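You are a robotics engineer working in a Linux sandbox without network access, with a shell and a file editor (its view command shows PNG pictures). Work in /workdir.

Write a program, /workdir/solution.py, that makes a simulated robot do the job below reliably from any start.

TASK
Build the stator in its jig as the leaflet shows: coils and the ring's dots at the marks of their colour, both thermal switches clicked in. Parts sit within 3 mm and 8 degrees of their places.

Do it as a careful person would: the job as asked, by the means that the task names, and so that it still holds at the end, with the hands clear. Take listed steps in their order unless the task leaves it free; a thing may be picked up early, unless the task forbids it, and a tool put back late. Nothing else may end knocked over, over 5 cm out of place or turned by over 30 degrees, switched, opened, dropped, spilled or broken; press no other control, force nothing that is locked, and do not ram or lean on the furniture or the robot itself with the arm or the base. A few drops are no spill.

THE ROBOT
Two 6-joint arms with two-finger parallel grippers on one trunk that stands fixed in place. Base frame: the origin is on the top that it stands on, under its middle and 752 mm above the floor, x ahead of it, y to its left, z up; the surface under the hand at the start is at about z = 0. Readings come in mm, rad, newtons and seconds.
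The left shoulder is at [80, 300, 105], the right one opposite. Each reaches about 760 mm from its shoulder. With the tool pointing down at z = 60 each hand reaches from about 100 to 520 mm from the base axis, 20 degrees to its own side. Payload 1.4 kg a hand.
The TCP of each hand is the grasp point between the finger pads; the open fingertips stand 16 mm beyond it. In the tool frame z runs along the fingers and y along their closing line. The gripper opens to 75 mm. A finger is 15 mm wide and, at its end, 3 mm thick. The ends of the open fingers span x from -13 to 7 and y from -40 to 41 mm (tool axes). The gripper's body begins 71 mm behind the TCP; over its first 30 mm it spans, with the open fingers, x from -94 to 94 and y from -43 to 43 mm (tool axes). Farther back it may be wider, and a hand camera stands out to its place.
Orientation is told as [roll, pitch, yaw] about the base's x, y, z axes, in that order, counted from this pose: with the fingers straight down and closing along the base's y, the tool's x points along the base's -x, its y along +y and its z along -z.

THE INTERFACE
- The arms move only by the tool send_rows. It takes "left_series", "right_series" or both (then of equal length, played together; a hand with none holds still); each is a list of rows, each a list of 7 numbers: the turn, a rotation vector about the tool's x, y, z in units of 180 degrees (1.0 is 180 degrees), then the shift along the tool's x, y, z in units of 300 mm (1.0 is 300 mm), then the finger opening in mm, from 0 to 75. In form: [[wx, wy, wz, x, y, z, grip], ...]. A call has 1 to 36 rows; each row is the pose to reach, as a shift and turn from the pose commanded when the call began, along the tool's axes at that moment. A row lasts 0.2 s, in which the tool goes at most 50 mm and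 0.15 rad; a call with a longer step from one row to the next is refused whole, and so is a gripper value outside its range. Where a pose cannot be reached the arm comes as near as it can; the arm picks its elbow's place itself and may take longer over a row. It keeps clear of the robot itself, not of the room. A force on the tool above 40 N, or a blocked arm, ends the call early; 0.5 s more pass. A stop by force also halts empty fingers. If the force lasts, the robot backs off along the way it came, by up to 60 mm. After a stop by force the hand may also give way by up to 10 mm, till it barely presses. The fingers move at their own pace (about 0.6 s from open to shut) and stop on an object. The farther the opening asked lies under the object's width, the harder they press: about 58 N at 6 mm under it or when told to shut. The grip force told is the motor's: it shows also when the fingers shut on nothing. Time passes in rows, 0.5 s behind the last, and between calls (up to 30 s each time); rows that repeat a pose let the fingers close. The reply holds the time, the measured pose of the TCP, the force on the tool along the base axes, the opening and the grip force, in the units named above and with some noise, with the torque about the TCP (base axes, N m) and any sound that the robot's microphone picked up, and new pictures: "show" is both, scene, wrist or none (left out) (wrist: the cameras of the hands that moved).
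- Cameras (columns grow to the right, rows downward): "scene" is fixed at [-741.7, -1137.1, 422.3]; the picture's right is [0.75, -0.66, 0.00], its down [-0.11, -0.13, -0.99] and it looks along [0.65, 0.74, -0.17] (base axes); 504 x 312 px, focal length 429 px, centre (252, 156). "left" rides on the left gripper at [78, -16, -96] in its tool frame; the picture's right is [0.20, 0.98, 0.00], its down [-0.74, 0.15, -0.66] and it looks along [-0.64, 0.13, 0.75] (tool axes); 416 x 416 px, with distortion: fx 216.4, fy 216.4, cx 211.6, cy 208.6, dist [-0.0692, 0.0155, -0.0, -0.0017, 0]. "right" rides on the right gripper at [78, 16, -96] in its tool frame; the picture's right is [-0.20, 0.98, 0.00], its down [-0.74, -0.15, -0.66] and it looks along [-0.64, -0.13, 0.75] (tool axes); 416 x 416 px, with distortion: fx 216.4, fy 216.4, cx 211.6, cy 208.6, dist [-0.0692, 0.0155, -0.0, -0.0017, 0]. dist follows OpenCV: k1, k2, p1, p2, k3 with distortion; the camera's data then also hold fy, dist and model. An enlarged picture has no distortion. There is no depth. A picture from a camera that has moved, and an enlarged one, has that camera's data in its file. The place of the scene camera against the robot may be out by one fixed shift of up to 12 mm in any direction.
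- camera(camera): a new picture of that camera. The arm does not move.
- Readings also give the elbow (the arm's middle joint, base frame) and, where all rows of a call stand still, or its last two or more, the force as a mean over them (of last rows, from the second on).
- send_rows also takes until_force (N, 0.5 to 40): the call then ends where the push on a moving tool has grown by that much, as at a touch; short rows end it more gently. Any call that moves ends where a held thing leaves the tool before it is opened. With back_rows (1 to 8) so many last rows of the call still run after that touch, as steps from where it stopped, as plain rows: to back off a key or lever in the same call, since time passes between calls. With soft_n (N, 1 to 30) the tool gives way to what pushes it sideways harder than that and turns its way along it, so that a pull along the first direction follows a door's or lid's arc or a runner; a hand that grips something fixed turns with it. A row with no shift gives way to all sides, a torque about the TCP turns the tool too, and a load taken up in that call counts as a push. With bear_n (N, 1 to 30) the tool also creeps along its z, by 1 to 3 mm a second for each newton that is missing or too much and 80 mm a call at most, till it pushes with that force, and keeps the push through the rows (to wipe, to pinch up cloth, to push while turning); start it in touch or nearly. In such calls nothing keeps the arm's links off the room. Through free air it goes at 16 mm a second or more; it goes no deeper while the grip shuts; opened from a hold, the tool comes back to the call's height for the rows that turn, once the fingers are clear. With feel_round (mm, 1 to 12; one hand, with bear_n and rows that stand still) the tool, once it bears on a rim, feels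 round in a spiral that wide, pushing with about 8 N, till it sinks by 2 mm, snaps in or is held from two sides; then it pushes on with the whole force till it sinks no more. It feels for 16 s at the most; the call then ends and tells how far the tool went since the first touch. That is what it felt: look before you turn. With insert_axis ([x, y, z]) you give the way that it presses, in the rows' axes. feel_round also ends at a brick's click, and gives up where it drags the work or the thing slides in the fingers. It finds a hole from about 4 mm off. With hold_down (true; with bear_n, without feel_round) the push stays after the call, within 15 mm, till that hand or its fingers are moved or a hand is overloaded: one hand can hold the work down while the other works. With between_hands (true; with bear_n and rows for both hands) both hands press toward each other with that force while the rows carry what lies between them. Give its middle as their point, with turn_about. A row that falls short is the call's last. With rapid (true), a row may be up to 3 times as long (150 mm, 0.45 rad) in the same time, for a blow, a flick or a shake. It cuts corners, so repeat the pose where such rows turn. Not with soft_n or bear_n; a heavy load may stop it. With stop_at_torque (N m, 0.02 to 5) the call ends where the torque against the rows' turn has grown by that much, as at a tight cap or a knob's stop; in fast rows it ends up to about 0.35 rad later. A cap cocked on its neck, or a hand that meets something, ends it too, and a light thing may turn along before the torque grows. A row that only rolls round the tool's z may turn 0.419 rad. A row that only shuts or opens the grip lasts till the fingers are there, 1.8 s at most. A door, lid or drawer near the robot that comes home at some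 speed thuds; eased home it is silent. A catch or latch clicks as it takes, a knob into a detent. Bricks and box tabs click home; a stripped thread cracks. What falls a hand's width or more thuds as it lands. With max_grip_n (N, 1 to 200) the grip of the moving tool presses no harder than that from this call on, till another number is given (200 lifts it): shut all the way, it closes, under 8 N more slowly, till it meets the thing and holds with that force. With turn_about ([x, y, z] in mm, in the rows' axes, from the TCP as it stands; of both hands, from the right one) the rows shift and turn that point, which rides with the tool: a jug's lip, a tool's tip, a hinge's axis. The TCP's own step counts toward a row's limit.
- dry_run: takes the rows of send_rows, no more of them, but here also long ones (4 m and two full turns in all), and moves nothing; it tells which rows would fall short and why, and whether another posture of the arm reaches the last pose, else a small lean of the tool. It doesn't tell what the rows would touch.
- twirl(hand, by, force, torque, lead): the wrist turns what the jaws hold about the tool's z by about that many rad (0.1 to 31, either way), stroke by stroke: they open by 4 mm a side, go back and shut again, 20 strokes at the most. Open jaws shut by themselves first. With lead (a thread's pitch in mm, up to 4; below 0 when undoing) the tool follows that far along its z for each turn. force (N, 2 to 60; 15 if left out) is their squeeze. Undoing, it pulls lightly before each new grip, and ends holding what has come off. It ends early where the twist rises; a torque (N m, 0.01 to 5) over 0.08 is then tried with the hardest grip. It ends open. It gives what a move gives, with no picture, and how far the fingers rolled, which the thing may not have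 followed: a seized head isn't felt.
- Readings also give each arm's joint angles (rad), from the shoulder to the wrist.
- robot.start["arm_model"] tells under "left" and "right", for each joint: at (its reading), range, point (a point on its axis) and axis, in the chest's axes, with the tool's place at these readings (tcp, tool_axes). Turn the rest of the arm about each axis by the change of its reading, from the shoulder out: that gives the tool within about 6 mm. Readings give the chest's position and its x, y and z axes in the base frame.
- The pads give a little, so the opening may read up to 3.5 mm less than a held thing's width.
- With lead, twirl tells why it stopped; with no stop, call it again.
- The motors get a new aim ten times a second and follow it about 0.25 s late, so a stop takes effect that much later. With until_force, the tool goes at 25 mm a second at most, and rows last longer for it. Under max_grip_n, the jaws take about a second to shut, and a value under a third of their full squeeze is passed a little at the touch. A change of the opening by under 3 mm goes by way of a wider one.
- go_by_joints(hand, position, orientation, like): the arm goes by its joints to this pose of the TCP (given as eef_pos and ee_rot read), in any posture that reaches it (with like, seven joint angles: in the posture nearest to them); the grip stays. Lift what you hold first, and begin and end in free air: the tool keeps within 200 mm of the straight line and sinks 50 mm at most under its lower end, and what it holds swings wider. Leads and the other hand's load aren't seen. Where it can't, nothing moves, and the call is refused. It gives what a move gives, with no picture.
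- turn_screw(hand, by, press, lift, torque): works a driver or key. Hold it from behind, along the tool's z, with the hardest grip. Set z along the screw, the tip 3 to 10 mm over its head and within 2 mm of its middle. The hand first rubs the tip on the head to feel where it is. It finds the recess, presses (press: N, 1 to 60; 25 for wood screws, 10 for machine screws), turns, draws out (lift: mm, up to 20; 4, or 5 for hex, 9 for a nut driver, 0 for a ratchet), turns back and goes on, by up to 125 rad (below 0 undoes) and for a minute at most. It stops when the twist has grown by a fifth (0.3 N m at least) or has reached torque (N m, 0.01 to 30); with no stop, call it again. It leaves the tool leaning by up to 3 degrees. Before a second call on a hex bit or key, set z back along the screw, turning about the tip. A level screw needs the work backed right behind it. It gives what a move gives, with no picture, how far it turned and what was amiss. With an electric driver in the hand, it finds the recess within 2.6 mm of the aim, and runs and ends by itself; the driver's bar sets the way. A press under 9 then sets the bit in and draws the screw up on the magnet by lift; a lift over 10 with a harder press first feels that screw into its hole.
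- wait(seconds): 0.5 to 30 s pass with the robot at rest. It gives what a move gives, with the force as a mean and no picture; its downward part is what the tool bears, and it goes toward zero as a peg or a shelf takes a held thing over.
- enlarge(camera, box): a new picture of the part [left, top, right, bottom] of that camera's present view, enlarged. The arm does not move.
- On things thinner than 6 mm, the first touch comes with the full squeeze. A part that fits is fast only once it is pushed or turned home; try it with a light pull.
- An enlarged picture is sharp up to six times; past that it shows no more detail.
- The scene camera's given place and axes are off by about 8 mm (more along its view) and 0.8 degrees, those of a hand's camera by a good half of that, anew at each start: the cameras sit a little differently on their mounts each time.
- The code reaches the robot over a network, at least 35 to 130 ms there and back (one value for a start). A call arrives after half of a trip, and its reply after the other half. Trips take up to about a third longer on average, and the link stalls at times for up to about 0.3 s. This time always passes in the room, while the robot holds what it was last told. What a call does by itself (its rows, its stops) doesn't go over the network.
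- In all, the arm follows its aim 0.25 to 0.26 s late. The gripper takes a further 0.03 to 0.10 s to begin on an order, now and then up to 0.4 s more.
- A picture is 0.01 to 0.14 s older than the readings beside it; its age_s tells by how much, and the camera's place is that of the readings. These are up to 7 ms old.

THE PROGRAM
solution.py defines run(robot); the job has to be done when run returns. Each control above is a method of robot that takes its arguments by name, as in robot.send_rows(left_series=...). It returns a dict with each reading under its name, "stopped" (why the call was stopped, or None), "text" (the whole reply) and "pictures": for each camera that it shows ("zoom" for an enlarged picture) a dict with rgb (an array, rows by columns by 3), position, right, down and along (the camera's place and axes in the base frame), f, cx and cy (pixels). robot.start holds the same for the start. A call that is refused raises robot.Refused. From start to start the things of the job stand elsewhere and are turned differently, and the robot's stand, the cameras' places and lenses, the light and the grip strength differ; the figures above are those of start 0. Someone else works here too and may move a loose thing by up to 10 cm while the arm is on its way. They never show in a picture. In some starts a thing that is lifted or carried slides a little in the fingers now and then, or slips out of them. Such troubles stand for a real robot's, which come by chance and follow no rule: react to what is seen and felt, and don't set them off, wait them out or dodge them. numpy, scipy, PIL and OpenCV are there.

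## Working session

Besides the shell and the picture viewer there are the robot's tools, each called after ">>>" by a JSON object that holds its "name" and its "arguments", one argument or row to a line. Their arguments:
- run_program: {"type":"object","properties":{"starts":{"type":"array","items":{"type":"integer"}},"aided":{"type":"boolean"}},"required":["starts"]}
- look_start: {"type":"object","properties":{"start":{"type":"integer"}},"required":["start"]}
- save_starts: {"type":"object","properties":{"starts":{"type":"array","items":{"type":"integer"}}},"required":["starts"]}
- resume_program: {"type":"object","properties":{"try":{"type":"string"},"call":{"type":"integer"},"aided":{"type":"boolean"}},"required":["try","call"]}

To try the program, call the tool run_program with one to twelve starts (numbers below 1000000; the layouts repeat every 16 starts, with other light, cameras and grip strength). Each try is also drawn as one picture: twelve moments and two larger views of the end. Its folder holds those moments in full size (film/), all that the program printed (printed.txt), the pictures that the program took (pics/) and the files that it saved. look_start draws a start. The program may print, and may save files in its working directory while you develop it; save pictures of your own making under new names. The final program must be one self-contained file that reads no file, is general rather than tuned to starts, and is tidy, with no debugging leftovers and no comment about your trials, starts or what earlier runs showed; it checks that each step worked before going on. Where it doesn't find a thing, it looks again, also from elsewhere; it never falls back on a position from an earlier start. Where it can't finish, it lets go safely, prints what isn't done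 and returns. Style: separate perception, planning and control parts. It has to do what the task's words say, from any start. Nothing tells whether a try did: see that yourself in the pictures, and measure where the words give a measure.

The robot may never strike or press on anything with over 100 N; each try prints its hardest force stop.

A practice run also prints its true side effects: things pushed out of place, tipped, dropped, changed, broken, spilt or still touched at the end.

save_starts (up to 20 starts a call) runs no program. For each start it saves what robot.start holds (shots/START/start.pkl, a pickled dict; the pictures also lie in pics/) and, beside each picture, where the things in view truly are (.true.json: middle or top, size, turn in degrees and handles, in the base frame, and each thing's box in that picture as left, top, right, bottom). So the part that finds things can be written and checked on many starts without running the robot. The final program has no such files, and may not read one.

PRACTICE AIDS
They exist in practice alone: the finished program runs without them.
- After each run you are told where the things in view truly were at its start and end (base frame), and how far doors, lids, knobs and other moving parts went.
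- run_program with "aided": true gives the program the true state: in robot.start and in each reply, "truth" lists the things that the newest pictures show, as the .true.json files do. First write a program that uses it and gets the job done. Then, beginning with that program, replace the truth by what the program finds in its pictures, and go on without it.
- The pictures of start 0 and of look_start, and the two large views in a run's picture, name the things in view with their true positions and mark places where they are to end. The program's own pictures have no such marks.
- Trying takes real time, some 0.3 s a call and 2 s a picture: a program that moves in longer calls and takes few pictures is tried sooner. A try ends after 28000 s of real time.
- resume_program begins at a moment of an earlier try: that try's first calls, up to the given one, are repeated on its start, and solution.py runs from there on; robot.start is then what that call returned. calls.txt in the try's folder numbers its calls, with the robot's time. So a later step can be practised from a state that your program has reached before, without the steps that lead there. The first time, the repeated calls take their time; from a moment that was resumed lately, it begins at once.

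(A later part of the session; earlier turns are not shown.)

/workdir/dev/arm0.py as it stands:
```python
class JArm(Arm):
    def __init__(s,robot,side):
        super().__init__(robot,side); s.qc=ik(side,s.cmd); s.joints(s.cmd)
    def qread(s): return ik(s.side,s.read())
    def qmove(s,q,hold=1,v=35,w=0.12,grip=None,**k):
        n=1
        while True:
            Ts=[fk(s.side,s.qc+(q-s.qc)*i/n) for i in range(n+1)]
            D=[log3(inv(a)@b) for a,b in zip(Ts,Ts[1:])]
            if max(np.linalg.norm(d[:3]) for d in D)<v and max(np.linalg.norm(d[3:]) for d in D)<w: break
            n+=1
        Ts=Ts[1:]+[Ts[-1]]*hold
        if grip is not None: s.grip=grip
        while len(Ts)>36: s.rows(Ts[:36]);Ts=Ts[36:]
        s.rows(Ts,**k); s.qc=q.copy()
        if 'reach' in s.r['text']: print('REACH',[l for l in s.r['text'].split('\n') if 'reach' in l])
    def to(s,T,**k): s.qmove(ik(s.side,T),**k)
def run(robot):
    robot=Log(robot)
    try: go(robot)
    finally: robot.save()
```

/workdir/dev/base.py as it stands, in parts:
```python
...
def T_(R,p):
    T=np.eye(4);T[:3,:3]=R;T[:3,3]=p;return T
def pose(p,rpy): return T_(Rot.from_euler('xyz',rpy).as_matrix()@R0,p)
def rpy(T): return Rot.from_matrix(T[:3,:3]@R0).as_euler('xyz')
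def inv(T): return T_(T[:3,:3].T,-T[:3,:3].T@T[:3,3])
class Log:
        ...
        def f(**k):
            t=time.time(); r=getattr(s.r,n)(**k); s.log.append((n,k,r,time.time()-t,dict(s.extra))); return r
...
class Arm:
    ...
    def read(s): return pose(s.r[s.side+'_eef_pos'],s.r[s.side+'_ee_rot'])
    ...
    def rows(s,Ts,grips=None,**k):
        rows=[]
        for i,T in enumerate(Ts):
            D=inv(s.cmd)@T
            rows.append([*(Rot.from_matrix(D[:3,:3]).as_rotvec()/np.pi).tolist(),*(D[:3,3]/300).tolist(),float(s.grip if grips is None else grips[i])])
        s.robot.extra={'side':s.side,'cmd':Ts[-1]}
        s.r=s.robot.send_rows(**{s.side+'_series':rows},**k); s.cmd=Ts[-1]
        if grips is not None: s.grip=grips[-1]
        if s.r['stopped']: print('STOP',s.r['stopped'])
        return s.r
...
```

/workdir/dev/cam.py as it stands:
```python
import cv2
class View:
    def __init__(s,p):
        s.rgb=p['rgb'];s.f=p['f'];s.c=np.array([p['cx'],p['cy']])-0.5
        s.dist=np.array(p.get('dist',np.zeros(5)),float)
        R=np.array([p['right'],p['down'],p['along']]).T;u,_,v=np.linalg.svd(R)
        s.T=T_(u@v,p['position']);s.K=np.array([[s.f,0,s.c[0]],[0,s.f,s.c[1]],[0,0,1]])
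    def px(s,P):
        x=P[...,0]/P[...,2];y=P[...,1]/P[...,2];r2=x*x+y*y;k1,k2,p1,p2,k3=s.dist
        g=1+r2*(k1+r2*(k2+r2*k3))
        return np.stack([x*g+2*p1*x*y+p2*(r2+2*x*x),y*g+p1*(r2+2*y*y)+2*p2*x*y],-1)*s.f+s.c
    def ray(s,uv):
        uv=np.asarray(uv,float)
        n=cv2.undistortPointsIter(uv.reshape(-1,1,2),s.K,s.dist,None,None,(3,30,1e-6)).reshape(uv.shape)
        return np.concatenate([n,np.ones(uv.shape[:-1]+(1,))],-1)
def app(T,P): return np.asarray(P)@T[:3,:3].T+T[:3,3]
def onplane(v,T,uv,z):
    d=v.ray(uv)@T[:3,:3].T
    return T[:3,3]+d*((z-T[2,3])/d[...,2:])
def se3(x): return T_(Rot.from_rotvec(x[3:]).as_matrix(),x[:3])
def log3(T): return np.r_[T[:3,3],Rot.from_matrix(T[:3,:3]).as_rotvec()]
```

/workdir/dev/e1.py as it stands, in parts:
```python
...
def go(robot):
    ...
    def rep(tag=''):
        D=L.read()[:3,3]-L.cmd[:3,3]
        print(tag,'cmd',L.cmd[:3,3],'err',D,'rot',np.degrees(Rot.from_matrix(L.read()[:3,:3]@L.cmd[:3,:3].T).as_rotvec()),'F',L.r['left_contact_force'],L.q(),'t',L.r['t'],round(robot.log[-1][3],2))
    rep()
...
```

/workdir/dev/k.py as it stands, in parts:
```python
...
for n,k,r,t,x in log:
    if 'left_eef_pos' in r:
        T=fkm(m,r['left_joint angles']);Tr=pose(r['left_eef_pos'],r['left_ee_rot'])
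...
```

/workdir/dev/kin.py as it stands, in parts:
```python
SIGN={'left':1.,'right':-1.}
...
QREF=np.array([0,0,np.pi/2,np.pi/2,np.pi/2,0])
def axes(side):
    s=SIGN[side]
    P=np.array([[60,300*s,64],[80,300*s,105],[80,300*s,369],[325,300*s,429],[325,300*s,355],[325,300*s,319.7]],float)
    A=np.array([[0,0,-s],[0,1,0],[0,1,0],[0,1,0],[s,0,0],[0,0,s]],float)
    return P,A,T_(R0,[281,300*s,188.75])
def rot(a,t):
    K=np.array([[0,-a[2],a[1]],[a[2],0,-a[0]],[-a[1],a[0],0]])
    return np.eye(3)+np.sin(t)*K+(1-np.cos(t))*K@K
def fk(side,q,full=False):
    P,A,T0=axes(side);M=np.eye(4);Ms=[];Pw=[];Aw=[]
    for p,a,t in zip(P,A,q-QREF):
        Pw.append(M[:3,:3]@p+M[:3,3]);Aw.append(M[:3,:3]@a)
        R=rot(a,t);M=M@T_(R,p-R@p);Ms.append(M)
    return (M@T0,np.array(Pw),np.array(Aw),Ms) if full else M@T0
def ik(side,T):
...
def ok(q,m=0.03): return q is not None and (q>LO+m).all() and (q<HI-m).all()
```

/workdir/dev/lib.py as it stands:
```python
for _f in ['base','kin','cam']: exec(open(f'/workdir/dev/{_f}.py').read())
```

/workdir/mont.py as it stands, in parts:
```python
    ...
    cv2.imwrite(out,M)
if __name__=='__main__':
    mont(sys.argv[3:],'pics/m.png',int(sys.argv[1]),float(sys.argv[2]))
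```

```bash
cd /workdir; cat > dev/dots.py <<'E'
exec(open('/workdir/dev/lib.py').read())
from scipy.optimize import least_squares
from scipy.ndimage import map_coordinates, gaussian_filter1d
RD=72.;RR=7.
COL=np.array([[1,-.5,-.5],[.5,.5,-1],[-.5,-.5,1]])
def blobs(v):
    hsv=cv2.cvtColor(v.rgb,cv2.COLOR_RGB2HSV);out=[]
    for nm,m in [(0,(hsv[...,0]<5)|(hsv[...,0]>168)),(1,(hsv[...,0]>18)&(hsv[...,0]<34)),(2,(hsv[...,0]>100)&(hsv[...,0]<125))]:
        n_,lab,st,ce=cv2.connectedComponentsWithStats((m&(hsv[...,1]>130)&(hsv[...,2]>60)).astype(np.uint8))
        for i in range(1,n_):
            if st[i,4]>25: out.append((nm,ce[i],st[i,4]))
    return out
# jig frame: dot k at angle 60k, colours r,y,b ccw
DP=np.array([[RD*np.cos(k*np.pi/3),RD*np.sin(k*np.pi/3),0] for k in range(6)])
def edgepts(v,T,R,rr=RR):
    a=np.arange(24)*np.pi/12;c=np.c_[np.cos(a),np.sin(a),0*a];out=[]
    im=v.rgb.astype(float)
    for k in range(6):
        P=DP[k]+rr*c;u=v.px(app(T,P));t=v.px(app(T,P+0.1*np.c_[-c[:,1],c[:,0],0*a]))-u
        n=np.c_[t[:,1],-t[:,0]];n/=np.linalg.norm(n,axis=1)[:,None]
        n*=np.sign(((u-u.mean(0))*n).sum(1))[:,None]
        s=np.arange(-R-2,R+2.01,0.25);xy=u[:,None]+n[:,None]*s[None,:,None]
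        pr=np.stack([map_coordinates(im[...,j],[xy[...,1],xy[...,0]],order=1,cval=np.nan) for j in range(3)],-1)
        g=-gaussian_filter1d(pr@COL[k%3],3,axis=1,order=1)
        for i in range(24):
            if np.isnan(g[i]).any(): continue
            j=8+np.argmax(g[i,8:-8])
            if g[i,j]<3 or pr[i,min(j+8,len(s)-1)].max()>110: continue
            d=0.5*(g[i,j-1]-g[i,j+1])/(g[i,j-1]-2*g[i,j]+g[i,j+1]-1e-9)
            out.append((k,*c[i],*(u[i]+n[i]*(s[j]+0.25*np.clip(d,-1,1))),*n[i]))
    return np.array(out)
def resid(v,T,E,rr): return ((v.px(app(T,DP[E[:,0].astype(int)]+rr*E[:,1:4]))-E[:,4:6])*E[:,6:8]).sum(1)
def fitjig(v,J):
    T=inv(v.T)@J;B=blobs(v);obj=[];img=[]
    for k in range(6):
        c=[(np.linalg.norm(onplane(v,v.T,b[1],8)-app(J,DP[k])),b[1]) for b in B if b[0]==k%3]
        c=sorted(c,key=lambda x:x[0])
        if c and c[0][0]<30: obj.append(DP[k]);img.append(c[0][1])
    if len(obj)<4: return None
    obj=np.array(obj);img=np.array(img)
    r=least_squares(lambda x:np.r_[(v.px(app(T@se3(x),obj))-img).ravel(),x[3:]*10],np.zeros(6),loss='soft_l1');T=T@se3(r.x);rr=RR
    for R in [4,2,2]:
        E=edgepts(v,T,R*v.f/216,rr)
        r=least_squares(lambda x:resid(v,T@se3(x[:6]),E,x[6]),np.r_[np.zeros(6),rr],loss='cauchy',f_scale=0.3,x_scale=[1,1,1,.01,.01,.01,1]);T=T@se3(r.x[:6]);rr=r.x[6]
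    H=r.jac[:,:6].T@r.jac[:,:6]
    return T,rr,np.median(abs(r.fun)),len(E),H
if __name__=='__main__':
  for st in [0,16,32]:
    log=pickle.load(open(f'runs/005_start{st}/log.pkl','rb'));D=[]
    J=T_(rot([0,0,1],np.radians(88)),[327,55,8])
    for n,k,r,t,x in log[1:]:
        if r.get('pictures'):
            v=View(list(r['pictures'].values())[0]);f=fitjig(v,J)
            if n=='send_rows': last=r
            if f: D.append(dict(n=n,side=x['side'],cmd=x['cmd'],Tc=v.T,T=f[0],rr=f[1],res=f[2],N=f[3],H=f[4],read=pose(last[x['side']+'_eef_pos'],last[x['side']+'_ee_rot']),F=last[x['side']+'_contact_force']))
    pickle.dump(D,open(f'dev/cal{st}.pkl','wb'))
    print(st,len(D),np.median([d['rr'] for d in D]),np.median([d['res'] for d in D]),np.median([d['N'] for d in D]))
    print(np.array([log3(inv(a['T'])@b['T'])*[1,1,1,57.3,57.3,57.3] for a,b in zip(D,D[1:]) if b['n']=='enlarge'])[:6])
E
python3 dev/dots.py
```

```text
0 112 7.494344747658989 0.05252985329072189 116.0
[[-0.027  0.057  0.132  0.016  0.069 -0.026]
 [-0.011 -0.017  0.051  0.007 -0.058 -0.013]
 [ 0.007  0.015 -0.051 -0.057  0.036 -0.003]
 [-0.027  0.008  0.011 -0.074 -0.016  0.001]
 [ 0.059 -0.017  0.094  0.038 -0.046  0.003]
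 [ 0.065  0.092  0.132 -0.013 -0.179  0.003]]
16 112 7.541743111943244 0.05766030485824436 116.0
[[-0.024  0.055  0.132 -0.038  0.048 -0.007]
 [-0.044 -0.05   0.139  0.097  0.023 -0.022]
 [ 0.027 -0.006 -0.034  0.008  0.008  0.001]
 [-0.016  0.015 -0.002 -0.159 -0.099 -0.014]
 [ 0.065 -0.023  0.087  0.062 -0.13  -0.027]
 [ 0.014  0.035 -0.01   0.001  0.022 -0.002]]
32 112 7.460022130408113 0.050236952311157386 117.0
[[-0.041  0.042  0.074  0.132  0.065 -0.027]
 [-0.034 -0.051  0.073  0.053 -0.049 -0.014]
 [ 0.02   0.055  0.054  0.032 -0.014 -0.007]
 [-0.011  0.016  0.049 -0.222 -0.065  0.005]
 [ 0.048  0.013  0.002  0.062 -0.046 -0.017]
 [ 0.042  0.047  0.055 -0.056 -0.101  0.017]]
```

```bash
cd /workdir; cat > dev/fitkin.py <<'E'
exec(open('/workdir/dev/lib.py').read())
from scipy.optimize import least_squares
MOUNT={'left':np.array([78,-16.3,-96.7,-0.599,-0.4875,1.3015]),'right':np.array([78,16.3,-96.7,-0.516,-0.632,1.687])}
def grav(side,q):
    T,P,A,M=fk(side,q,True)
    com=[(P[1]+P[2])/2,(P[2]+P[3])/2,P[3],app(T,[-40,0,-110])];m=[1.47,0.98,0.8,0.9];first=[1,2,3,5]
    return np.array([sum(mm*9.81e-3*np.cross(c-P[j],[0,0,-1])@A[j] for c,mm,f in zip(com,m,first) if f>=j) for j in range(6)])
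def load(st):
    D=[d for d in pickle.load(open(f'dev/cal{st}.pkl','rb')) if d['n']=='send_rows']
    for side in SIGN:
        x=np.mean([log3(inv(d['read'])@d['Tc']) for d in D if d['side']==side],0); MOUNT[side]=x
    prev=None
    for d in D:
        d['q']=ik(d['side'],d['Tc']@inv(se3(MOUNT[d['side']])));d['qc']=ik(d['side'],d['cmd']);d['g']=grav(d['side'],d['q'])
        d['e']=d['qc']-d['q']
    return D
def fit(D,feats,verbose=True,scale=False):
    nf=len(feats)
    for d in D: d['X']=np.array([f(d) for f in feats])
    def split(x): return x[:5],{s:x[5+i*(6+6*nf):5+(i+1)*(6+6*nf)] for i,s in enumerate(SIGN)}
    def res(x,raw=False):
        j,p=split(x);J=T_(rot([0,0,1],np.radians(88)+j[3]),[327+j[0],55+j[1],8+j[2]]);out=[]
        for d in D:
            a=p[d['side']];q=d['q']+(a[6:].reshape(nf,6)*d['X']).sum(0)
            C=fk(d['side'],q)@se3(MOUNT[d['side']])@se3(a[:6]);T=d['T'].copy();T[:3,3]*=1+j[4]*scale
            e=log3(inv(J)@C@T);out.append(e*[1,1,1,57.3,57.3,57.3])
        out=np.array(out)
        if raw: return out
        pr=np.r_[[1e-3]*5,np.tile(np.r_[[.05]*3,[20]*3,[2]*6*nf],2)]
        return np.r_[(out*[1,1,1,2,2,2]).ravel(),x*pr]
    r=least_squares(res,np.zeros(5+2*(6+6*nf)),x_scale='jac',max_nfev=12)
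    j,p=split(r.x);E=res(r.x,True);print('jig',j,'rms',E.std(0))
    if verbose:
      for s in SIGN: print(' ',s,'mount',p[s][:6]*[1,1,1,57.3,57.3,57.3]);print(np.degrees(p[s][6:].reshape(nf,6)))
    return E,r.x
if __name__=='__main__':
  for st in [0,16,32]:
    D=load(st);print('=====',st,MOUNT if st==0 else '')
    one=lambda d:np.ones(6)
    fit(D,[one],False)
    fit(D,[one,lambda d:d['g']],False)
    fit(D,[one,lambda d:d['g'],lambda d:np.sign(d['e'])],scale=True)
E
time python3 dev/fitkin.py
```

```text
===== 0 {'left': array([ 78.132, -16.378, -96.784,  -0.6  ,  -0.487,   1.301]), 'right': array([ 78.243,  16.396, -96.22 ,  -0.515,  -0.631,   1.688])}
jig [  8.687 -25.753   2.955  -0.001   0.   ] rms [0.677 0.802 0.617 0.115 0.156 0.188]
jig [  7.477 -25.57    0.993  -0.001   0.   ] rms [0.652 0.761 0.577 0.097 0.157 0.173]
jig [  8.357 -25.482   2.795  -0.      0.   ] rms [0.38  0.319 0.569 0.089 0.15  0.063]
  left mount [ 2.832  5.599  5.398  0.207  0.068 -0.149]
[[ 1.671 -0.467 -1.748 -2.839 -0.479  0.721]
 [ 0.     0.043  0.264  0.008  0.195 -0.102]
 [-0.16  -0.008  0.001 -0.007 -0.066 -0.045]]
  right mount [-1.698  0.113  0.966  0.106  0.326  0.377]
[[-2.991 -0.488 -1.776  2.014 -1.655 -0.622]
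 [ 0.     0.05   0.357  0.53   1.226 -5.707]
 [-0.155 -0.029 -0.012 -0.017 -0.054 -0.083]]
===== 16 
jig [  8.748 -25.365   2.437  -0.001  -0.   ] rms [0.704 0.812 0.587 0.104 0.149 0.189]
jig [  7.444 -25.331   0.83   -0.      0.   ] rms [0.678 0.773 0.538 0.1   0.153 0.172]
jig [  8.198 -25.102   3.027   0.     -0.   ] rms [0.441 0.418 0.533 0.091 0.143 0.081]
  left mount [-2.275 -0.138 -1.183  0.424 -0.02   0.111]
[[ 1.582 -0.495 -1.833 -2.75  -0.557  0.633]
 [-0.     0.048  0.263  0.075  0.291  2.001]
 [-0.141 -0.003  0.008 -0.003 -0.045 -0.073]]
  right mount [ 0.396 -3.722 -7.11  -0.054 -0.002 -0.073]
[[-2.874 -0.451 -1.691  1.976 -1.68  -1.171]
 [ 0.     0.049  0.361  0.278  1.294 -4.776]
 [-0.158 -0.013  0.015 -0.004 -0.054 -0.073]]
===== 32 
jig [  8.394 -25.747   1.745  -0.002   0.   ] rms [0.653 0.804 0.543 0.124 0.147 0.187]
jig [  7.519 -25.414  -0.32   -0.001   0.   ] rms [0.637 0.765 0.515 0.097 0.145 0.173]
jig [  8.306 -25.083   1.57   -0.001   0.   ] rms [0.35  0.333 0.517 0.086 0.136 0.074]
  left mount [1.642 2.556 2.486 0.31  0.217 0.063]
[[ 1.706 -0.401 -0.964 -2.995 -0.579  1.103]
 [-0.     0.037  0.153  0.109  0.261  2.2  ]
 [-0.149 -0.021 -0.027 -0.013 -0.046 -0.041]]
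  right mount [ 0.355 -0.563 -0.951 -0.037  0.083  0.045]
[[-2.883 -0.053 -1.79   1.846 -1.673 -0.117]
 [ 0.     0.031  0.369  0.393  1.399 -6.076]
 [-0.163 -0.021 -0.014 -0.012 -0.052 -0.086]]
real	2m46.411s
user	2m56.919s
sys	0m0.183s
```

```bash
cd /workdir; cat > dev/fitkin2.py <<'E'
exec(open('/workdir/dev/fitkin.py').read().split("def fit(")[0])
def skew(a): return np.array([[0,-a[2],a[1]],[a[2],0,-a[0]],[-a[1],a[0],0]])
def fit(D,feats,pri=None,verbose=True):
    nf=len(feats);n1=6+6*nf;x=np.zeros(4+2*n1)
    for d in D: d['X']=np.array([f(d) for f in feats])
    P=np.r_[[1e-3]*4,np.tile(np.r_[[.02]*3,[10]*3,np.repeat(pri or [2]*nf,6)],2)]
    W=np.array([1,1,1,57.3*2,57.3*2,57.3*3])
    for it in range(4):
        J=T_(rot([0,0,1],np.radians(88)+x[3]),[335+x[0],30+x[1],8+x[2]]);A=[];b=[]
        for d in D:
            o=4+(d['side']=='right')*n1;a=x[o:o+n1];q=d['q']+(a[6:].reshape(nf,6)*d['X']).sum(0)
            T,Pj,Aj,_=fk(d['side'],q,True);C=T@se3(MOUNT[d['side']])@se3(a[:6]);X=C@d['T']
            e=np.r_[X[:3,3]-J[:3,3],Rot.from_matrix(X[:3,:3]@J[:3,:3].T).as_rotvec()]
            Jq=np.r_[np.cross(Aj,X[:3,3]-Pj).T,Aj.T];R=C[:3,:3];d['Jq']=Jq
            M=np.zeros((6,len(x)));M[:3,:3]=-np.eye(3);M[5,3]=-1
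            M[:3,o:o+3]=R;M[:3,o+3:o+6]=-skew(X[:3,3]-C[:3,3])@R;M[3:,o+3:o+6]=R
            M[:,o+6:o+n1]=np.hstack([Jq*f for f in d['X']])
            A.append(M*W[:,None]);b.append(e*W)
        x=x-np.linalg.lstsq(np.vstack(A+[np.diag(P)]),np.r_[np.concatenate(b),P*x],rcond=None)[0]
    E=np.array(b)/W*[1,1,1,57.3,57.3,57.3];print('jig',x[:4],'rms',E.std(0))
    if verbose:
      for i,s in enumerate(SIGN): a=x[4+i*n1:4+(i+1)*n1];print(' ',s,'mount',a[:6]*[1,1,1,57.3,57.3,57.3]);print(np.degrees(a[6:].reshape(nf,6)))
    return E,x
one=lambda d:np.ones(6);g=lambda d:d['g'];se=lambda d:np.sign(d['e']);sg=lambda d:np.sign(d['g'].round(6))
if __name__=='__main__':
    D=load(0)
    print(np.array([d['g'] for d in D]).mean(0),np.array([d['g'] for d in D]).std(0))
    for s in SIGN: print(s,'e',np.degrees([d['e'] for d in D if d['side']==s]).mean(0),np.degrees([d['e'] for d in D if d['side']==s]).std(0))
    fit(D,[one,g,se],verbose=False)
    for nm,f in dict(sg=[sg],e=[lambda d:d['e']*57],tanh=[lambda d:np.tanh(d['e']*300)],q=[lambda d:d['q']-d['q'].mean()*0]).items(): print(nm,end=' ');fit(D,[one,g,se]+f,verbose=False)
    for k in [1,2,3,4,6,8,10,20,40]: print(k,end=' ');fit(D,[one,g,se,lambda d:np.sin(k*d['q']),lambda d:np.cos(k*d['q'])],verbose=False)
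E
time python3 dev/fitkin2.py
```

```text
[ 0.     8.277  5.522  0.142  0.018 -0.001] [0.    1.71  0.12  0.115 0.075 0.005]
left e [-0.058 -0.171  0.138 -0.026 -0.063 -0.016] [0.371 0.62  0.582 0.407 0.462 0.472]
right e [-0.065 -0.151 -0.119 -0.014  0.004  0.017] [0.307 0.683 0.651 0.378 0.428 0.442]
jig [ 0.272 -0.485  2.976 -0.   ] rms [0.314 0.384 0.565 0.152 0.089 0.06 ]
sg jig [ 0.254 -0.549  2.854 -0.   ] rms [0.311 0.38  0.565 0.151 0.087 0.06 ]
e jig [ 0.397 -0.387  3.028  0.   ] rms [0.313 0.35  0.563 0.15  0.089 0.059]
tanh jig [ 0.309 -0.369  3.216 -0.   ] rms [0.311 0.361 0.56  0.148 0.083 0.059]
q jig [ 0.153 -1.197  2.931 -0.001] rms [0.3   0.379 0.561 0.154 0.08  0.059]
1 jig [ 0.15  -1.125  2.738 -0.001] rms [0.29  0.374 0.561 0.153 0.081 0.059]
2 jig [ 0.136 -1.028  2.795 -0.001] rms [0.288 0.38  0.561 0.153 0.081 0.059]
3 jig [ 0.175 -1.03   2.756 -0.001] rms [0.283 0.383 0.562 0.152 0.08  0.06 ]
4 jig [ 0.154 -0.883  2.725 -0.001] rms [0.278 0.39  0.562 0.151 0.08  0.062]
6 jig [ 0.201 -0.532  2.632 -0.   ] rms [0.273 0.384 0.56  0.148 0.084 0.063]
8 jig [ 0.293 -0.257  2.866 -0.   ] rms [0.287 0.364 0.558 0.146 0.09  0.058]
10 jig [ 0.381 -0.238  3.16  -0.   ] rms [0.288 0.349 0.557 0.144 0.09  0.061]
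20 jig [ 0.315 -0.524  2.83  -0.   ] rms [0.31  0.342 0.558 0.145 0.087 0.061]
40 jig [ 0.367 -0.544  2.911  0.   ] rms [0.3   0.36  0.537 0.141 0.085 0.06 ]
real	0m3.126s
user	0m5.304s
sys	0m0.140s
```

```bash
cd /workdir; cat > dev/t.py <<'E'
exec(open('/workdir/dev/fitkin2.py').read().split("if __name__")[0])
D=load(0)
E,x=fit(D,[one,g,se],verbose=False)
np.set_printoptions(precision=2)
for d,e in list(zip(D,E))[:26]:
    print(e,np.degrees(np.linalg.solve(d['Jq'],e/[1,1,1,57.3,57.3,57.3])),np.degrees(d['e']),d['N'])
for s in SIGN:
  Z=np.array([np.degrees(np.linalg.solve(d['Jq'],e/[1,1,1,57.3,57.3,57.3])) for d,e in zip(D,E) if d['side']==s]);print(Z.std(0));print(np.corrcoef(Z.T))
E
python3 dev/t.py
```

```text
jig [ 0.272 -0.485  2.976 -0.   ] rms [0.314 0.384 0.565 0.152 0.089 0.06 ]
[-0.15  0.2  -0.5   0.05 -0.01 -0.01] [ 0.03 -0.03  0.12 -0.08  0.05  0.01] [ 0.54 -0.61  0.4  -0.24 -0.19  0.62] 126
[ 0.36 -0.12 -0.52 -0.02  0.06 -0.  ] [-0.05  0.16 -0.04 -0.06 -0.05 -0.05] [-0.56 -0.47  0.58 -0.47 -0.69 -0.61] 110
[-0.13  0.01 -0.09 -0.03  0.01 -0.04] [-0.01 -0.04  0.08 -0.05 -0.04 -0.05] [ 0.42  0.81 -0.98  0.64  0.73  0.34] 126
[ 0.24 -0.11  0.74 -0.2   0.12 -0.03] [-0.23 -0.08 -0.1   0.08 -0.23 -0.24] [ 0.53 -0.97  1.08 -0.56  0.06 -0.38] 128
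[-0.01 -0.44 -0.13  0.    0.14  0.03] [-0.    0.21 -0.26  0.15 -0.08  0.03] [-0.3   0.56 -0.54 -0.46 -0.36  0.5 ] 119
[-0.22 -0.27 -0.03 -0.03  0.12  0.  ] [-0.02  0.1  -0.12  0.09 -0.1  -0.01] [-0.37 -0.6   0.35 -0.46 -0.35  0.43] 119
[ 0.12  0.21  0.72 -0.16  0.15 -0.01] [-0.2  -0.08 -0.12  0.13 -0.24 -0.17] [ 0.28  0.27  0.01 -0.14  0.61 -0.39] 111
[ 0.03  0.1   0.15 -0.11  0.09  0.02] [-0.15 -0.05 -0.    0.02 -0.18 -0.06] [-0.04 -0.79  0.56 -0.26 -0.19  0.54] 91
[-0.04 -0.06 -0.22 -0.1   0.09  0.04] [-0.11  0.01  0.06 -0.06 -0.15 -0.03] [-0.24 -0.49  0.59  0.31  0.3   0.44] 101
[-0.36 -0.21  0.46 -0.1   0.16 -0.04] [-0.07  0.02 -0.16  0.17 -0.19 -0.09] [ 0.44  0.31 -0.22  0.1  -0.33 -0.4 ] 112
[ 0.04 -0.14 -0.34 -0.13  0.08  0.01] [-0.12  0.03  0.1  -0.1  -0.16 -0.11] [-0.22 -0.98  0.85  0.19 -0.48  0.59] 134
[ 0.14  0.07 -0.06 -0.03  0.04  0.01] [-0.07  0.04 -0.02  0.01 -0.06 -0.06] [-0.32 -0.82  0.78 -0.53 -0.62 -0.31] 134
[-0.13  0.37 -0.28 -0.11 -0.08  0.1 ] [-0.01 -0.27  0.35 -0.2   0.01  0.09] [ 0.53 -0.51  0.68 -0.64  0.66 -0.36] 102
[ 0.05  0.57 -0.51 -0.13  0.06  0.07] [-0.2  -0.13  0.33 -0.21 -0.18 -0.07] [-0.33  0.35 -0.81  0.86 -0.63  0.38] 133
[ 0.1   0.22  0.16 -0.22  0.41 -0.03] [-0.31  0.23 -0.39  0.35 -0.46 -0.32] [ 0.43 -0.08  0.45 -0.01  0.35 -0.12] 94
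[ 0.1  -0.51 -0.1  -0.18  0.12  0.01] [-0.13  0.07 -0.   -0.07 -0.23 -0.09] [-0.41 -0.65  0.5  -0.4   0.15  0.11] 113
[ 0.03  0.06  0.28 -0.08  0.16  0.01] [-0.14  0.07 -0.18  0.15 -0.2  -0.1 ] [ 0.39  0.4  -0.16 -0.02  0.56 -0.33] 118
[-0.26 -0.31  0.25 -0.21  0.14 -0.01] [-0.13 -0.07  0.02 -0.01 -0.27 -0.09] [ 0.55  0.31 -0.08 -0.63  0.58 -0.08] 118
[ 0.15  0.2   0.2  -0.09  0.02 -0.05] [-0.13 -0.08  0.06 -0.05 -0.1  -0.17] [-0.28 -0.68  0.26  0.29  0.36  0.4 ] 125
[ 0.03  0.07  0.34 -0.24  0.04  0.07] [-0.18 -0.22  0.18 -0.12 -0.22 -0.05] [ 0.39 -0.72  0.7  -0.39 -0.42 -0.5 ] 110
[ 0.28 -0.01  0.21 -0.05  0.07 -0.03] [-0.1   0.09 -0.17  0.08 -0.09 -0.13] [-0.19  0.29 -0.   -0.05  0.37  0.34] 122
[-0.36  0.3  -0.12 -0.14  0.04 -0.01] [-0.15 -0.19  0.29 -0.16 -0.15 -0.15] [-0.83 -0.95  0.73  0.2  -0.57 -0.86] 107
[ 0.3   0.44 -0.56  0.02  0.09  0.01] [-0.09  0.15 -0.07  0.03 -0.03 -0.08] [-0.49  1.27 -1.55  0.12 -0.79 -0.71] 130
[ 0.3   0.52 -0.84  0.06  0.12  0.01] [-0.08  0.21 -0.1   0.05  0.   -0.07] [-0.59 -0.18 -0.19 -0.31 -0.51  0.35] 130
[ 0.03 -0.16  0.33 -0.14  0.19 -0.06] [-0.16  0.05 -0.18  0.16 -0.24 -0.21] [ 0.19  0.67 -0.63  0.51  0.37 -0.52] 116
[-0.28 -0.49 -0.02 -0.08  0.18 -0.03] [-0.03  0.18 -0.22  0.14 -0.17 -0.05] [-0.08  0.28  0.11 -0.75 -0.39  0.45] 121
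[0.09 0.13 0.19 0.13 0.12 0.1 ]
[[ 1.    0.22  0.02 -0.06  0.87  0.87]
 [ 0.22  1.   -0.82  0.75  0.05  0.  ]
 [ 0.02 -0.82  1.   -0.93  0.18  0.21]
 [-0.06  0.75 -0.93  1.   -0.23 -0.25]
 [ 0.87  0.05  0.18 -0.23  1.    0.77]
 [ 0.87  0.    0.21 -0.25  0.77  1.  ]]
[0.08 0.14 0.26 0.19 0.08 0.09]
[[ 1.    0.28  0.11 -0.14  0.61  0.49]
 [ 0.28  1.   -0.7   0.65 -0.01  0.16]
 [ 0.11 -0.7   1.   -0.95  0.41  0.11]
 [-0.14  0.65 -0.95  1.   -0.38 -0.13]
 [ 0.61 -0.01  0.41 -0.38  1.    0.51]
 [ 0.49  0.16  0.11 -0.13  0.51  1.  ]]
```

```bash
cd /workdir; cat > dev/t.py <<'E'
exec(open('/workdir/dev/fitkin2.py').read().split("if __name__")[0])
np.set_printoptions(precision=2)
for st in [0,16]:
  D=load(st)
  E,x=fit(D,[one,g,se],verbose=False)
  for s in SIGN:
    I=[i for i,d in enumerate(D) if d['side']==s];Es=E[I];Ds=[D[i] for i in I]
    print(s,'mean',Es.mean(0),'std',Es.std(0))
    F={}
    for j in range(6):
        F[f'q{j}']=[d['q'][j] for d in Ds];F[f'e{j}']=[d['e'][j] for d in Ds];F[f'se{j}']=[np.sign(d['e'][j]) for d in Ds];F[f'g{j}']=[d['g'][j]+1e-9*i for i,d in enumerate(Ds)]
        F[f'dq{j}']=np.sign(np.diff([d['q'][j] for d in Ds],prepend=0))
    for j in range(3): F[f'F{j}']=[d['F'][j] for d in Ds];F[f'p{j}']=[d['Tc'][j,3] for d in Ds];F[f'T{j}']=[d['T'][j,3] for d in Ds]
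    F['t']=np.arange(len(Ds))
    for a in range(6):
        c=sorted([(-abs(np.corrcoef(Es[:,a],v)[0,1]),k) for k,v in F.items()])[:4];print('  ',a,[(k,round(float(-v),2)) for v,k in c])
    print(Es[:,2])
E
python3 dev/t.py
```

```text
jig [ 0.27 -0.49  2.98 -0.  ] rms [0.31 0.38 0.57 0.15 0.09 0.06]
left mean [ 0.   -0.01 -0.   -0.1   0.1   0.  ] std [0.27 0.3  0.38 0.1  0.08 0.04]
   0 [('dq4', 0.4), ('q0', 0.38), ('T0', 0.33), ('dq0', 0.27)]
   1 [('T1', 0.46), ('p0', 0.38), ('p2', 0.37), ('q0', 0.32)]
   2 [('q0', 0.91), ('g4', 0.73), ('q5', 0.65), ('g5', 0.55)]
   3 [('q0', 0.54), ('q5', 0.45), ('se4', 0.31), ('p1', 0.3)]
   4 [('q1', 0.65), ('g1', 0.64), ('q2', 0.63), ('p0', 0.5)]
   5 [('q3', 0.78), ('g2', 0.77), ('g3', 0.74), ('q2', 0.61)]
[-0.5  -0.52 -0.09  0.74 -0.13 -0.03  0.72  0.15 -0.22  0.46 -0.34 -0.06 -0.28 -0.51  0.16 -0.1   0.28  0.25  0.2   0.34  0.21 -0.12 -0.56 -0.84  0.33 -0.02 -0.18 -0.37  0.46  0.58  0.83  0.66  0.22
 -0.26 -0.11  0.07 -0.1  -0.39 -0.17 -0.14 -0.39 -0.32  0.57 -0.07  0.14 -0.12 -0.27 -0.33]
right mean [-0.    0.01  0.    0.13  0.17 -0.  ] std [0.36 0.45 0.7  0.1  0.08 0.08]
   0 [('q0', 0.47), ('p2', 0.38), ('g4', 0.38), ('dq4', 0.35)]
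   1 [('p0', 0.44), ('q0', 0.36), ('T1', 0.35), ('dq1', 0.32)]
   2 [('q0', 0.93), ('q5', 0.75), ('g4', 0.66), ('dq0', 0.64)]
   3 [('q0', 0.6), ('se0', 0.37), ('q5', 0.36), ('T0', 0.35)]
   4 [('T1', 0.43), ('p2', 0.43), ('g5', 0.24), ('q3', 0.23)]
   5 [('g3', 0.72), ('g2', 0.58), ('q3', 0.54), ('dq3', 0.37)]
[ 1.16 -0.7   0.69 -0.08 -0.64 -0.92  0.81 -0.72  0.94  0.17  0.85  0.53  0.39 -0.76 -0.85 -1.56  0.37  0.48  0.23 -0.8  -0.16  0.48 -0.71 -0.45  0.94 -0.27 -0.25  0.34 -0.4  -0.28  1.17  0.48 -0.41
 -0.23  0.21  0.17  0.17  0.32 -0.95  1.33 -0.02  0.25 -1.81  1.12 -0.71  0.01  0.32 -0.09]
jig [ 0.12 -0.13  3.02  0.  ] rms [0.42 0.44 0.53 0.15 0.09 0.08]
left mean [-0.   -0.02 -0.   -0.1   0.1   0.01] std [0.46 0.45 0.33 0.1  0.09 0.07]
   0 [('q0', 0.4), ('dq4', 0.38), ('g4', 0.34), ('q4', 0.29)]
   1 [('p0', 0.41), ('F1', 0.34), ('g3', 0.32), ('T1', 0.31)]
   2 [('q0', 0.88), ('g4', 0.75), ('q4', 0.63), ('e4', 0.59)]
   3 [('q0', 0.71), ('q5', 0.55), ('g4', 0.46), ('g5', 0.4)]
   4 [('g1', 0.69), ('q1', 0.68), ('q2', 0.62), ('dq2', 0.52)]
   5 [('q3', 0.63), ('g2', 0.59), ('g3', 0.56), ('q2', 0.47)]
[-0.13 -0.5   0.03  0.46 -0.09 -0.22  0.47  0.01 -0.28  0.11 -0.22 -0.04 -0.   -0.39  0.13 -0.26  0.22  0.39  0.35 -0.07  0.11 -0.05 -0.49 -0.43  0.45 -0.06  0.03 -0.39  0.5   0.22  1.07  0.74 -0.1
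 -0.47 -0.18 -0.14 -0.15 -0.18 -0.03 -0.13 -0.43 -0.26  0.57 -0.11  0.21 -0.11 -0.23 -0.08]
right mean [-0.    0.02  0.    0.12  0.16 -0.01] std [0.37 0.42 0.67 0.09 0.08 0.08]
   0 [('T0', 0.49), ('q0', 0.49), ('g3', 0.47), ('p2', 0.38)]
   1 [('T1', 0.43), ('p0', 0.38), ('p2', 0.38), ('g3', 0.36)]
   2 [('q0', 0.91), ('q5', 0.75), ('g4', 0.6), ('g5', 0.54)]
   3 [('q0', 0.54), ('T0', 0.35), ('q5', 0.35), ('se0', 0.25)]
   4 [('p2', 0.62), ('T1', 0.42), ('g4', 0.41), ('q4', 0.35)]
   5 [('g3', 0.86), ('g2', 0.67), ('q3', 0.6), ('q4', 0.36)]
[ 0.96 -0.61  0.56 -0.48 -0.92 -0.08  0.66 -0.96  0.98  0.29  0.69  0.46 -0.07 -0.63 -0.66 -1.27  0.27  0.68  0.36 -0.96  0.    0.44 -0.41 -0.27  0.87 -0.61 -0.18  0.12 -0.28 -0.61  0.87  0.81 -0.32
 -0.16 -0.01  0.13  0.5   0.38 -0.78  1.3  -0.12  0.23 -1.82  1.3  -0.52 -0.   -0.15  0.2 ]
```

```bash
cd /workdir; cat > dev/fitkin3.py <<'E'
exec(open('/workdir/dev/fitkin.py').read().split("def fit(")[0])
def skew(a): return np.array([[0,-a[2],a[1]],[a[2],0,-a[0]],[-a[1],a[0],0]])
def chain(side,q,X,mount):
    # X: 6x6 perturbation before each joint (in ref axes at joint point)
    P,A,T0=axes(side);M=np.eye(4);F=[]
    for p,a,t,x in zip(P,A,q-QREF,X):
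        Mp=M@T_(np.eye(3),p)@se3(x);F.append(Mp)
        M=Mp@T_(rot(a,t),np.zeros(3))@T_(np.eye(3),-p)
    C=M@T0@se3(MOUNT[side])@se3(mount);F.append(C)
    return C,F,A
def fit(D,feats,geo,pri=None,verbose=True):
    nf=len(feats);n1=42+6*nf;x=np.zeros(4+2*n1)
    for d in D: d['X']=np.array([f(d) for f in feats])
    P=np.r_[[1e-3]*4,np.tile(np.r_[0.1/np.maximum(np.ravel(geo),1e-7),[.02]*3,[10]*3,np.repeat(pri or [2]*nf,6)],2)]
    W=np.array([1,1,1,57.3*2,57.3*2,57.3*3])
    for it in range(4):
        J=T_(rot([0,0,1],np.radians(88)+x[3]),[335+x[0],30+x[1],8+x[2]]);A=[];b=[]
        for d in D:
            o=4+(d['side']=='right')*n1;a=x[o:o+n1];q=d['q']+(a[42:].reshape(nf,6)*d['X']).sum(0)
            C,F,Ax=chain(d['side'],q,a[:36].reshape(6,6),a[36:42]);X=C@d['T']
            e=np.r_[X[:3,3]-J[:3,3],Rot.from_matrix(X[:3,:3]@J[:3,:3].T).as_rotvec()]
            M=np.zeros((6,len(x)));M[:3,:3]=-np.eye(3);M[5,3]=-1;Jq=np.zeros((6,6))
            for j,f in enumerate(F):
                R=f[:3,:3];c=o+6*j
                M[:3,c:c+3]=R;M[:3,c+3:c+6]=-skew(X[:3,3]-f[:3,3])@R;M[3:,c+3:c+6]=R
                if j<6: Jq[:,j]=M[:,c+3:c+6]@Ax[j]
            M[:,o+42:o+n1]=np.hstack([Jq*f for f in d['X']]);d['Jq']=Jq
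            A.append(M*W[:,None]);b.append(e*W)
        x=x-np.linalg.lstsq(np.vstack(A+[np.diag(P)]),np.r_[np.concatenate(b),P*x],rcond=None)[0]
    E=np.array(b)/W*[1,1,1,57.3,57.3,57.3];print('jig',x[:4],'rms',E.std(0))
    if verbose:
      for i,s in enumerate(SIGN):
        a=x[4+i*n1:4+(i+1)*n1];G=a[:42].reshape(7,6)*[1,1,1,57.3,57.3,57.3];print(' ',s);print(G[abs(G).max(1)>0.005]);print(np.degrees(a[42:].reshape(nf,6)))
    return E,x
one=lambda d:np.ones(6);g=lambda d:d['g'];se=lambda d:np.tanh(d['e']*400);sg=lambda d:np.sign(d['g'].round(6))
np.set_printoptions(precision=2)
if __name__=='__main__':
  for st in [0,16,32]:
    D=load(st)
    geo=np.zeros((6,6));geo[0]=[2,2,2,.01,.01,0]
    fit(D,[one,g,se],geo,pri=[2,30,30],verbose=st==0)
    geo[1:,:3]=1
    fit(D,[one,g,se],geo,pri=[2,30,30],verbose=False)
    geo[1:,3:]=.003
    fit(D,[one,g,se],geo,pri=[2,30,30],verbose=st==0)
    fit(D,[one,g,se,sg],geo,pri=[2,30,30,30],verbose=False)
    fit(D,[one,g,se,lambda d:np.sin(d['q']),lambda d:np.cos(d['q'])],geo,pri=[2,30,30,10,10],verbose=False)
E
python3 dev/fitkin3.py
```

```text
jig [-1.69 -0.64  1.43 -0.  ] rms [0.24 0.23 0.17 0.07 0.07 0.04]
  left
[[-0.21  1.97  1.77  0.   -0.73 -0.  ]
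 [ 3.07  4.57  6.8   0.22  0.08 -0.12]]
[[ 1.92  0.16 -0.41 -3.26 -0.83  0.89]
 [ 0.    0.04  0.09  0.24  1.04  0.07]
 [-0.17 -0.01 -0.01 -0.02 -0.06 -0.05]]
  right
[[ 0.2  -1.96 -1.79 -0.31 -1.07 -0.  ]
 [-2.08  0.95  0.13  0.06  0.31  0.33]]
[[-2.98  0.06  0.08  1.81 -2.45 -0.36]
 [-0.    0.05  0.05  0.42  0.81 -0.03]
 [-0.18 -0.04 -0.01 -0.02 -0.07 -0.06]]
jig [-2.24 -0.29  0.43 -0.  ] rms [0.24 0.22 0.16 0.07 0.07 0.04]
jig [-2.38 -0.42  0.49 -0.  ] rms [0.23 0.22 0.16 0.07 0.07 0.04]
  left
[[-0.21  2.02  1.52  0.12 -0.66 -0.  ]
 [-0.78 -0.13  0.38 -0.05  0.   -0.01]
 [ 0.02 -0.13 -0.54 -0.07 -0.    0.1 ]
 [-0.51 -0.13 -0.21  0.01 -0.01 -0.01]
 [-0.21 -0.13 -0.15 -0.   -0.02 -0.07]
 [-0.21  0.33 -0.06 -0.01  0.06  0.  ]
 [ 3.09  5.19  6.29  0.23  0.08 -0.12]]
[[ 2.03  0.41 -0.48 -3.45 -0.77  1.  ]
 [ 0.    0.02  0.08  0.23  0.86 -0.01]
 [-0.17 -0.01 -0.01 -0.02 -0.05 -0.05]]
  right
[[ 0.2  -2.01 -1.54 -0.38 -1.   -0.  ]
 [-0.34  0.25 -0.39  0.15 -0.   -0.01]
 [ 0.    0.25 -0.44  0.03 -0.   -0.04]
 [-0.31  0.25 -0.02 -0.08  0.01 -0.02]
 [ 0.18  0.25 -0.62  0.01  0.01  0.04]
 [ 0.18  0.18  0.04  0.01 -0.01  0.  ]
 [-2.13  1.33 -0.17  0.06  0.31  0.33]]
[[-2.91 -0.02 -0.1   1.73 -2.34 -0.34]
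 [-0.    0.05  0.09  0.4   0.64 -0.02]
 [-0.18 -0.04 -0.01 -0.02 -0.07 -0.05]]
jig [-2.35 -0.49  0.4  -0.  ] rms [0.23 0.21 0.16 0.07 0.06 0.04]
jig [-1.82 -1.33  0.17 -0.  ] rms [0.23 0.21 0.15 0.06 0.06 0.04]
jig [-1.74 -0.34  1.02 -0.  ] rms [0.29 0.28 0.18 0.07 0.07 0.05]
jig [-2.41 -0.09 -0.16 -0.  ] rms [0.28 0.27 0.17 0.07 0.06 0.05]
jig [-2.42 -0.12 -0.1  -0.  ] rms [0.26 0.25 0.16 0.07 0.07 0.04]
jig [-2.37 -0.23 -0.2  -0.  ] rms [0.26 0.24 0.16 0.07 0.06 0.04]
jig [-1.04 -1.24 -0.63 -0.  ] rms [0.25 0.24 0.16 0.07 0.06 0.04]
jig [-1.43 -0.58  1.08 -0.  ] rms [0.22 0.21 0.15 0.06 0.07 0.04]
jig [-1.76 -0.52  0.27 -0.  ] rms [0.22 0.2  0.14 0.07 0.07 0.04]
jig [-1.79 -0.72  0.1  -0.  ] rms [0.2  0.19 0.14 0.06 0.07 0.04]
jig [-1.79 -0.8   0.04 -0.  ] rms [0.2  0.18 0.14 0.06 0.07 0.04]
jig [-1.78 -0.79  0.72 -0.  ] rms [0.2  0.18 0.14 0.06 0.06 0.04]
```

```bash
cd /workdir
cat > dev/t.py <<'E'
exec(open('/workdir/dev/fitkin3.py').read().split("if __name__")[0])
D=load(0)
geo=np.zeros((6,6));geo[0]=[2,2,2,.01,.01,0]
E,x=fit(D,[one,g,se],geo,pri=[2,30,30],verbose=False)
n1=60
C={s:dict(base=x[4+i*n1:10+i*n1],mount=x[40+i*n1:46+i*n1],off=x[46+i*n1:52+i*n1],k=x[52+i*n1:58+i*n1],b=x[58+i*n1:64+i*n1],M=MOUNT[s]) for i,s in enumerate(SIGN)}
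C['jig']=T_(rot([0,0,1],np.radians(88)+x[3]),[335+x[0],30+x[1],8+x[2]])
pickle.dump(C,open('dev/C0.pkl','wb'));print(C['jig'])
E
python3 dev/t.py
cat > dev/c0.py <<'E'
def grav(side,q):
    T,P,A,M=fk(side,q,True)
    com=[(P[1]+P[2])/2,(P[2]+P[3])/2,P[3],app(T,[-40,0,-110])];m=[1.47,0.98,0.8,0.9];first=[1,2,3,5]
    return np.array([sum(mm*9.81e-3*np.cross(c-P[j],[0,0,-1])@A[j] for c,mm,f in zip(com,m,first) if f>=j) for j in range(6)])
C0=pickle.load(open('/workdir/dev/C0.pkl','rb'))
def B0(s):
    p=T_(np.eye(3),[60,300*SIGN[s],64]);return p@se3(C0[s]['base'])@inv(p)
def true_tool(s,q,e=0): c=C0[s];return B0(s)@fk(s,q+c['off']+c['k']*grav(s,q)+c['b']*np.tanh(e*400))
def mount(s): return se3(C0[s]['M'])@se3(C0[s]['mount'])
def true_ik(s,T):
    q=ik(s,inv(B0(s))@T)
    return None if q is None else q-C0[s]['off']-C0[s]['k']*grav(s,q)
E
cat > dev/e3.py <<'E'
def go(robot):
    rng=np.random.default_rng(1)
    def zoom(A,P,size,tag):
        C=true_tool(A.side,A.qread(),A.qc-A.qread())@mount(A.side);p=app(inv(C),P);u=p[:2]/p[2]
        u=u*(1-0.0692*(u@u)+0.0155*(u@u)**2)*216.4+[211.6,208.6];h=size/2/p[2]*216.4
        h=max(h,35);u=np.clip(u,h,416-h)
        robot.extra={'side':A.side,'tag':tag,'C':C,'P':P}
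        robot.enlarge(camera=A.side,box=[int(u[0]-h),int(u[1]-h),int(u[0]+h),int(u[1]+h)])
    def orbit(A,P,size,tag,n,zs):
        P=np.array(P,float);done=[]
        for it in range(20000):
            yaw=rng.uniform(-np.pi,np.pi)
            T=pose(np.r_[P[:2]+rng.uniform(-90,90,2),rng.uniform(*zs)],[rng.normal()*0.1,rng.uniform(-.4,.3),yaw]);q=true_ik(A.side,T)
            if not ok(q,0.06) or T[0,3]>450 or T[0,3]<130 or np.hypot(*T[:2,3])<230: continue
            C=T@mount(A.side);p=app(inv(C),P);u=p[:2]/p[2]
            if abs(u[0])>0.3 or not -0.65<u[1]<-0.15 or p[2]>zs[1]+75: continue
            d=C[:3,3]-P;d/=np.linalg.norm(d)
            if done and max(d@x[0] for x in done)>0.88+it/20000*0.1: continue
            done.append((d,q))
            if len(done)==n: break
        for d,q in sorted(done,key=lambda x:x[1][5]):
            up=ik(A.side,pose(fk(A.side,q)[:3,3]*[1,1,0]+[0,0,130],[0,0,rpy(fk(A.side,q))[2]]))
            if ok(up): A.qmove(up,hold=0)
            A.qmove(q,hold=2);zoom(A,P,size,tag)
            if ok(up): A.qmove(up,hold=0)
    for side in SIGN:
        A=JArm(robot,side);home=A.qc.copy()
        A.qmove(ik(side,pose([260,SIGN[side]*420,150],[0,0,0])))
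        for g in [75,40,12,0]:
            A.qmove(A.qc,grip=g,hold=5,show='wrist');robot.extra={'side':side,'tag':'finger%d'%g}
            robot.enlarge(camera=side,box=[108,130,316,338])
        A.qmove(A.qc,grip=75,hold=3)
        if side=='left':
            orbit(A,[411,198,14],135,'yoke',5,(90,110))
            orbit(A,[280,263,32],80,'coil',8,(100,115))
            orbit(A,[333,30,20],140,'jig',5,(90,110))
        else:
            orbit(A,[188,-112,12],100,'ring',6,(60,90))
            orbit(A,[293,-284,12],40,'switch',4,(60,80))
            orbit(A,[400,-292,30],110,'wedge',5,(100,115))
        A.qmove(ik(side,pose([330,SIGN[side]*250,150],[0,0,0])))
        A.qmove(home)
E
cat dev/base.py dev/kin.py dev/cam.py dev/arm0.py dev/c0.py dev/e3.py > solution.py
```

```text
jig [-1.69 -0.64  1.43 -0.  ] rms [0.24 0.23 0.17 0.07 0.07 0.04]
[[  0.04  -1.     0.   333.31]
 [  1.     0.04   0.    29.36]
 [  0.     0.     1.     9.43]
 [  0.     0.     0.     1.  ]]
```

>>> {"name": "run_program", "arguments": {
  "starts": [0]
}}

```text
start 0: the program ran to its end; ended at 244 s after 156 calls; force stops 0; side effects: none; picture: runs/006_start0/film.png
truly, at the start (base frame, mm): stator yoke middle [411.0, 198.0, 14.0], turned -94.0 degrees; red coil middle [177.0, 90.0, 32.0], turned 35.0 degrees; slot wedge middle [400.0, -130.0, 33.0], turned 0.0 degrees; yellow coil middle [402.0, 425.0, 32.0], turned 76.0 degrees; slot wedge middle [400.0, -166.0, 33.0], turned 0.0 degrees; blue coil middle [204.0, 248.0, 32.0], turned 138.0 degrees; slot wedge middle [400.0, -202.0, 33.0], turned 0.0 degrees; red coil middle [397.0, 333.0, 32.0], turned -31.0 degrees; slot wedge middle [400.0, -238.0, 33.0], turned 0.0 degrees; yellow coil middle [280.0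, 263.0, 32.0], turned -1.0 degrees; slot wedge middle [400.0, -274.0, 33.0], turned 0.0 degrees; blue coil middle [330.0, 326.0, 32.0], turned 78.0 degrees; slot wedge middle [400.0, -310.0, 33.0], turned 0.0 degrees; link ring middle [188.0, -112.0, 12.0], turned -120.0 degrees; thermal switch middle [293.0, -284.0, 12.0], turned 45.0 degrees; wire spool middle [700.0, -420.0, 50.0], turned -82.0 degrees
truly, at the end (base frame, mm): stator yoke middle [411.0, 198.0, 14.0], turned -94.0 degrees; red coil middle [177.0, 90.0, 32.0], turned 35.0 degrees; slot wedge middle [400.0, -130.0, 33.0], turned 0.0 degrees; yellow coil middle [402.0, 425.0, 32.0], turned 76.0 degrees; slot wedge middle [400.0, -166.0, 33.0], turned 0.0 degrees; blue coil middle [204.0, 248.0, 32.0], turned 138.0 degrees; slot wedge middle [400.0, -202.0, 33.0], turned 0.0 degrees; red coil middle [397.0, 333.0, 32.0], turned -31.0 degrees; slot wedge middle [400.0, -238.0, 33.0], turned 0.0 degrees; yellow coil middle [280.0, 263.0, 32.0], turned -1.0 degrees; slot wedge middle [400.0, -274.0, 33.0], turned 0.0 degrees; blue coil middle [330.0, 326.0, 32.0], turned 78.0 degrees; slot wedge middle [400.0, -310.0, 33.0], turned 0.0 degrees; link ring middle [188.0, -112.0, 12.0], turned -120.0 degrees; thermal switch middle [293.0, -284.0, 12.0], turned 45.0 degrees; wire spool middle [700.0, -420.0, 50.0], turned -82.0 degrees
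```

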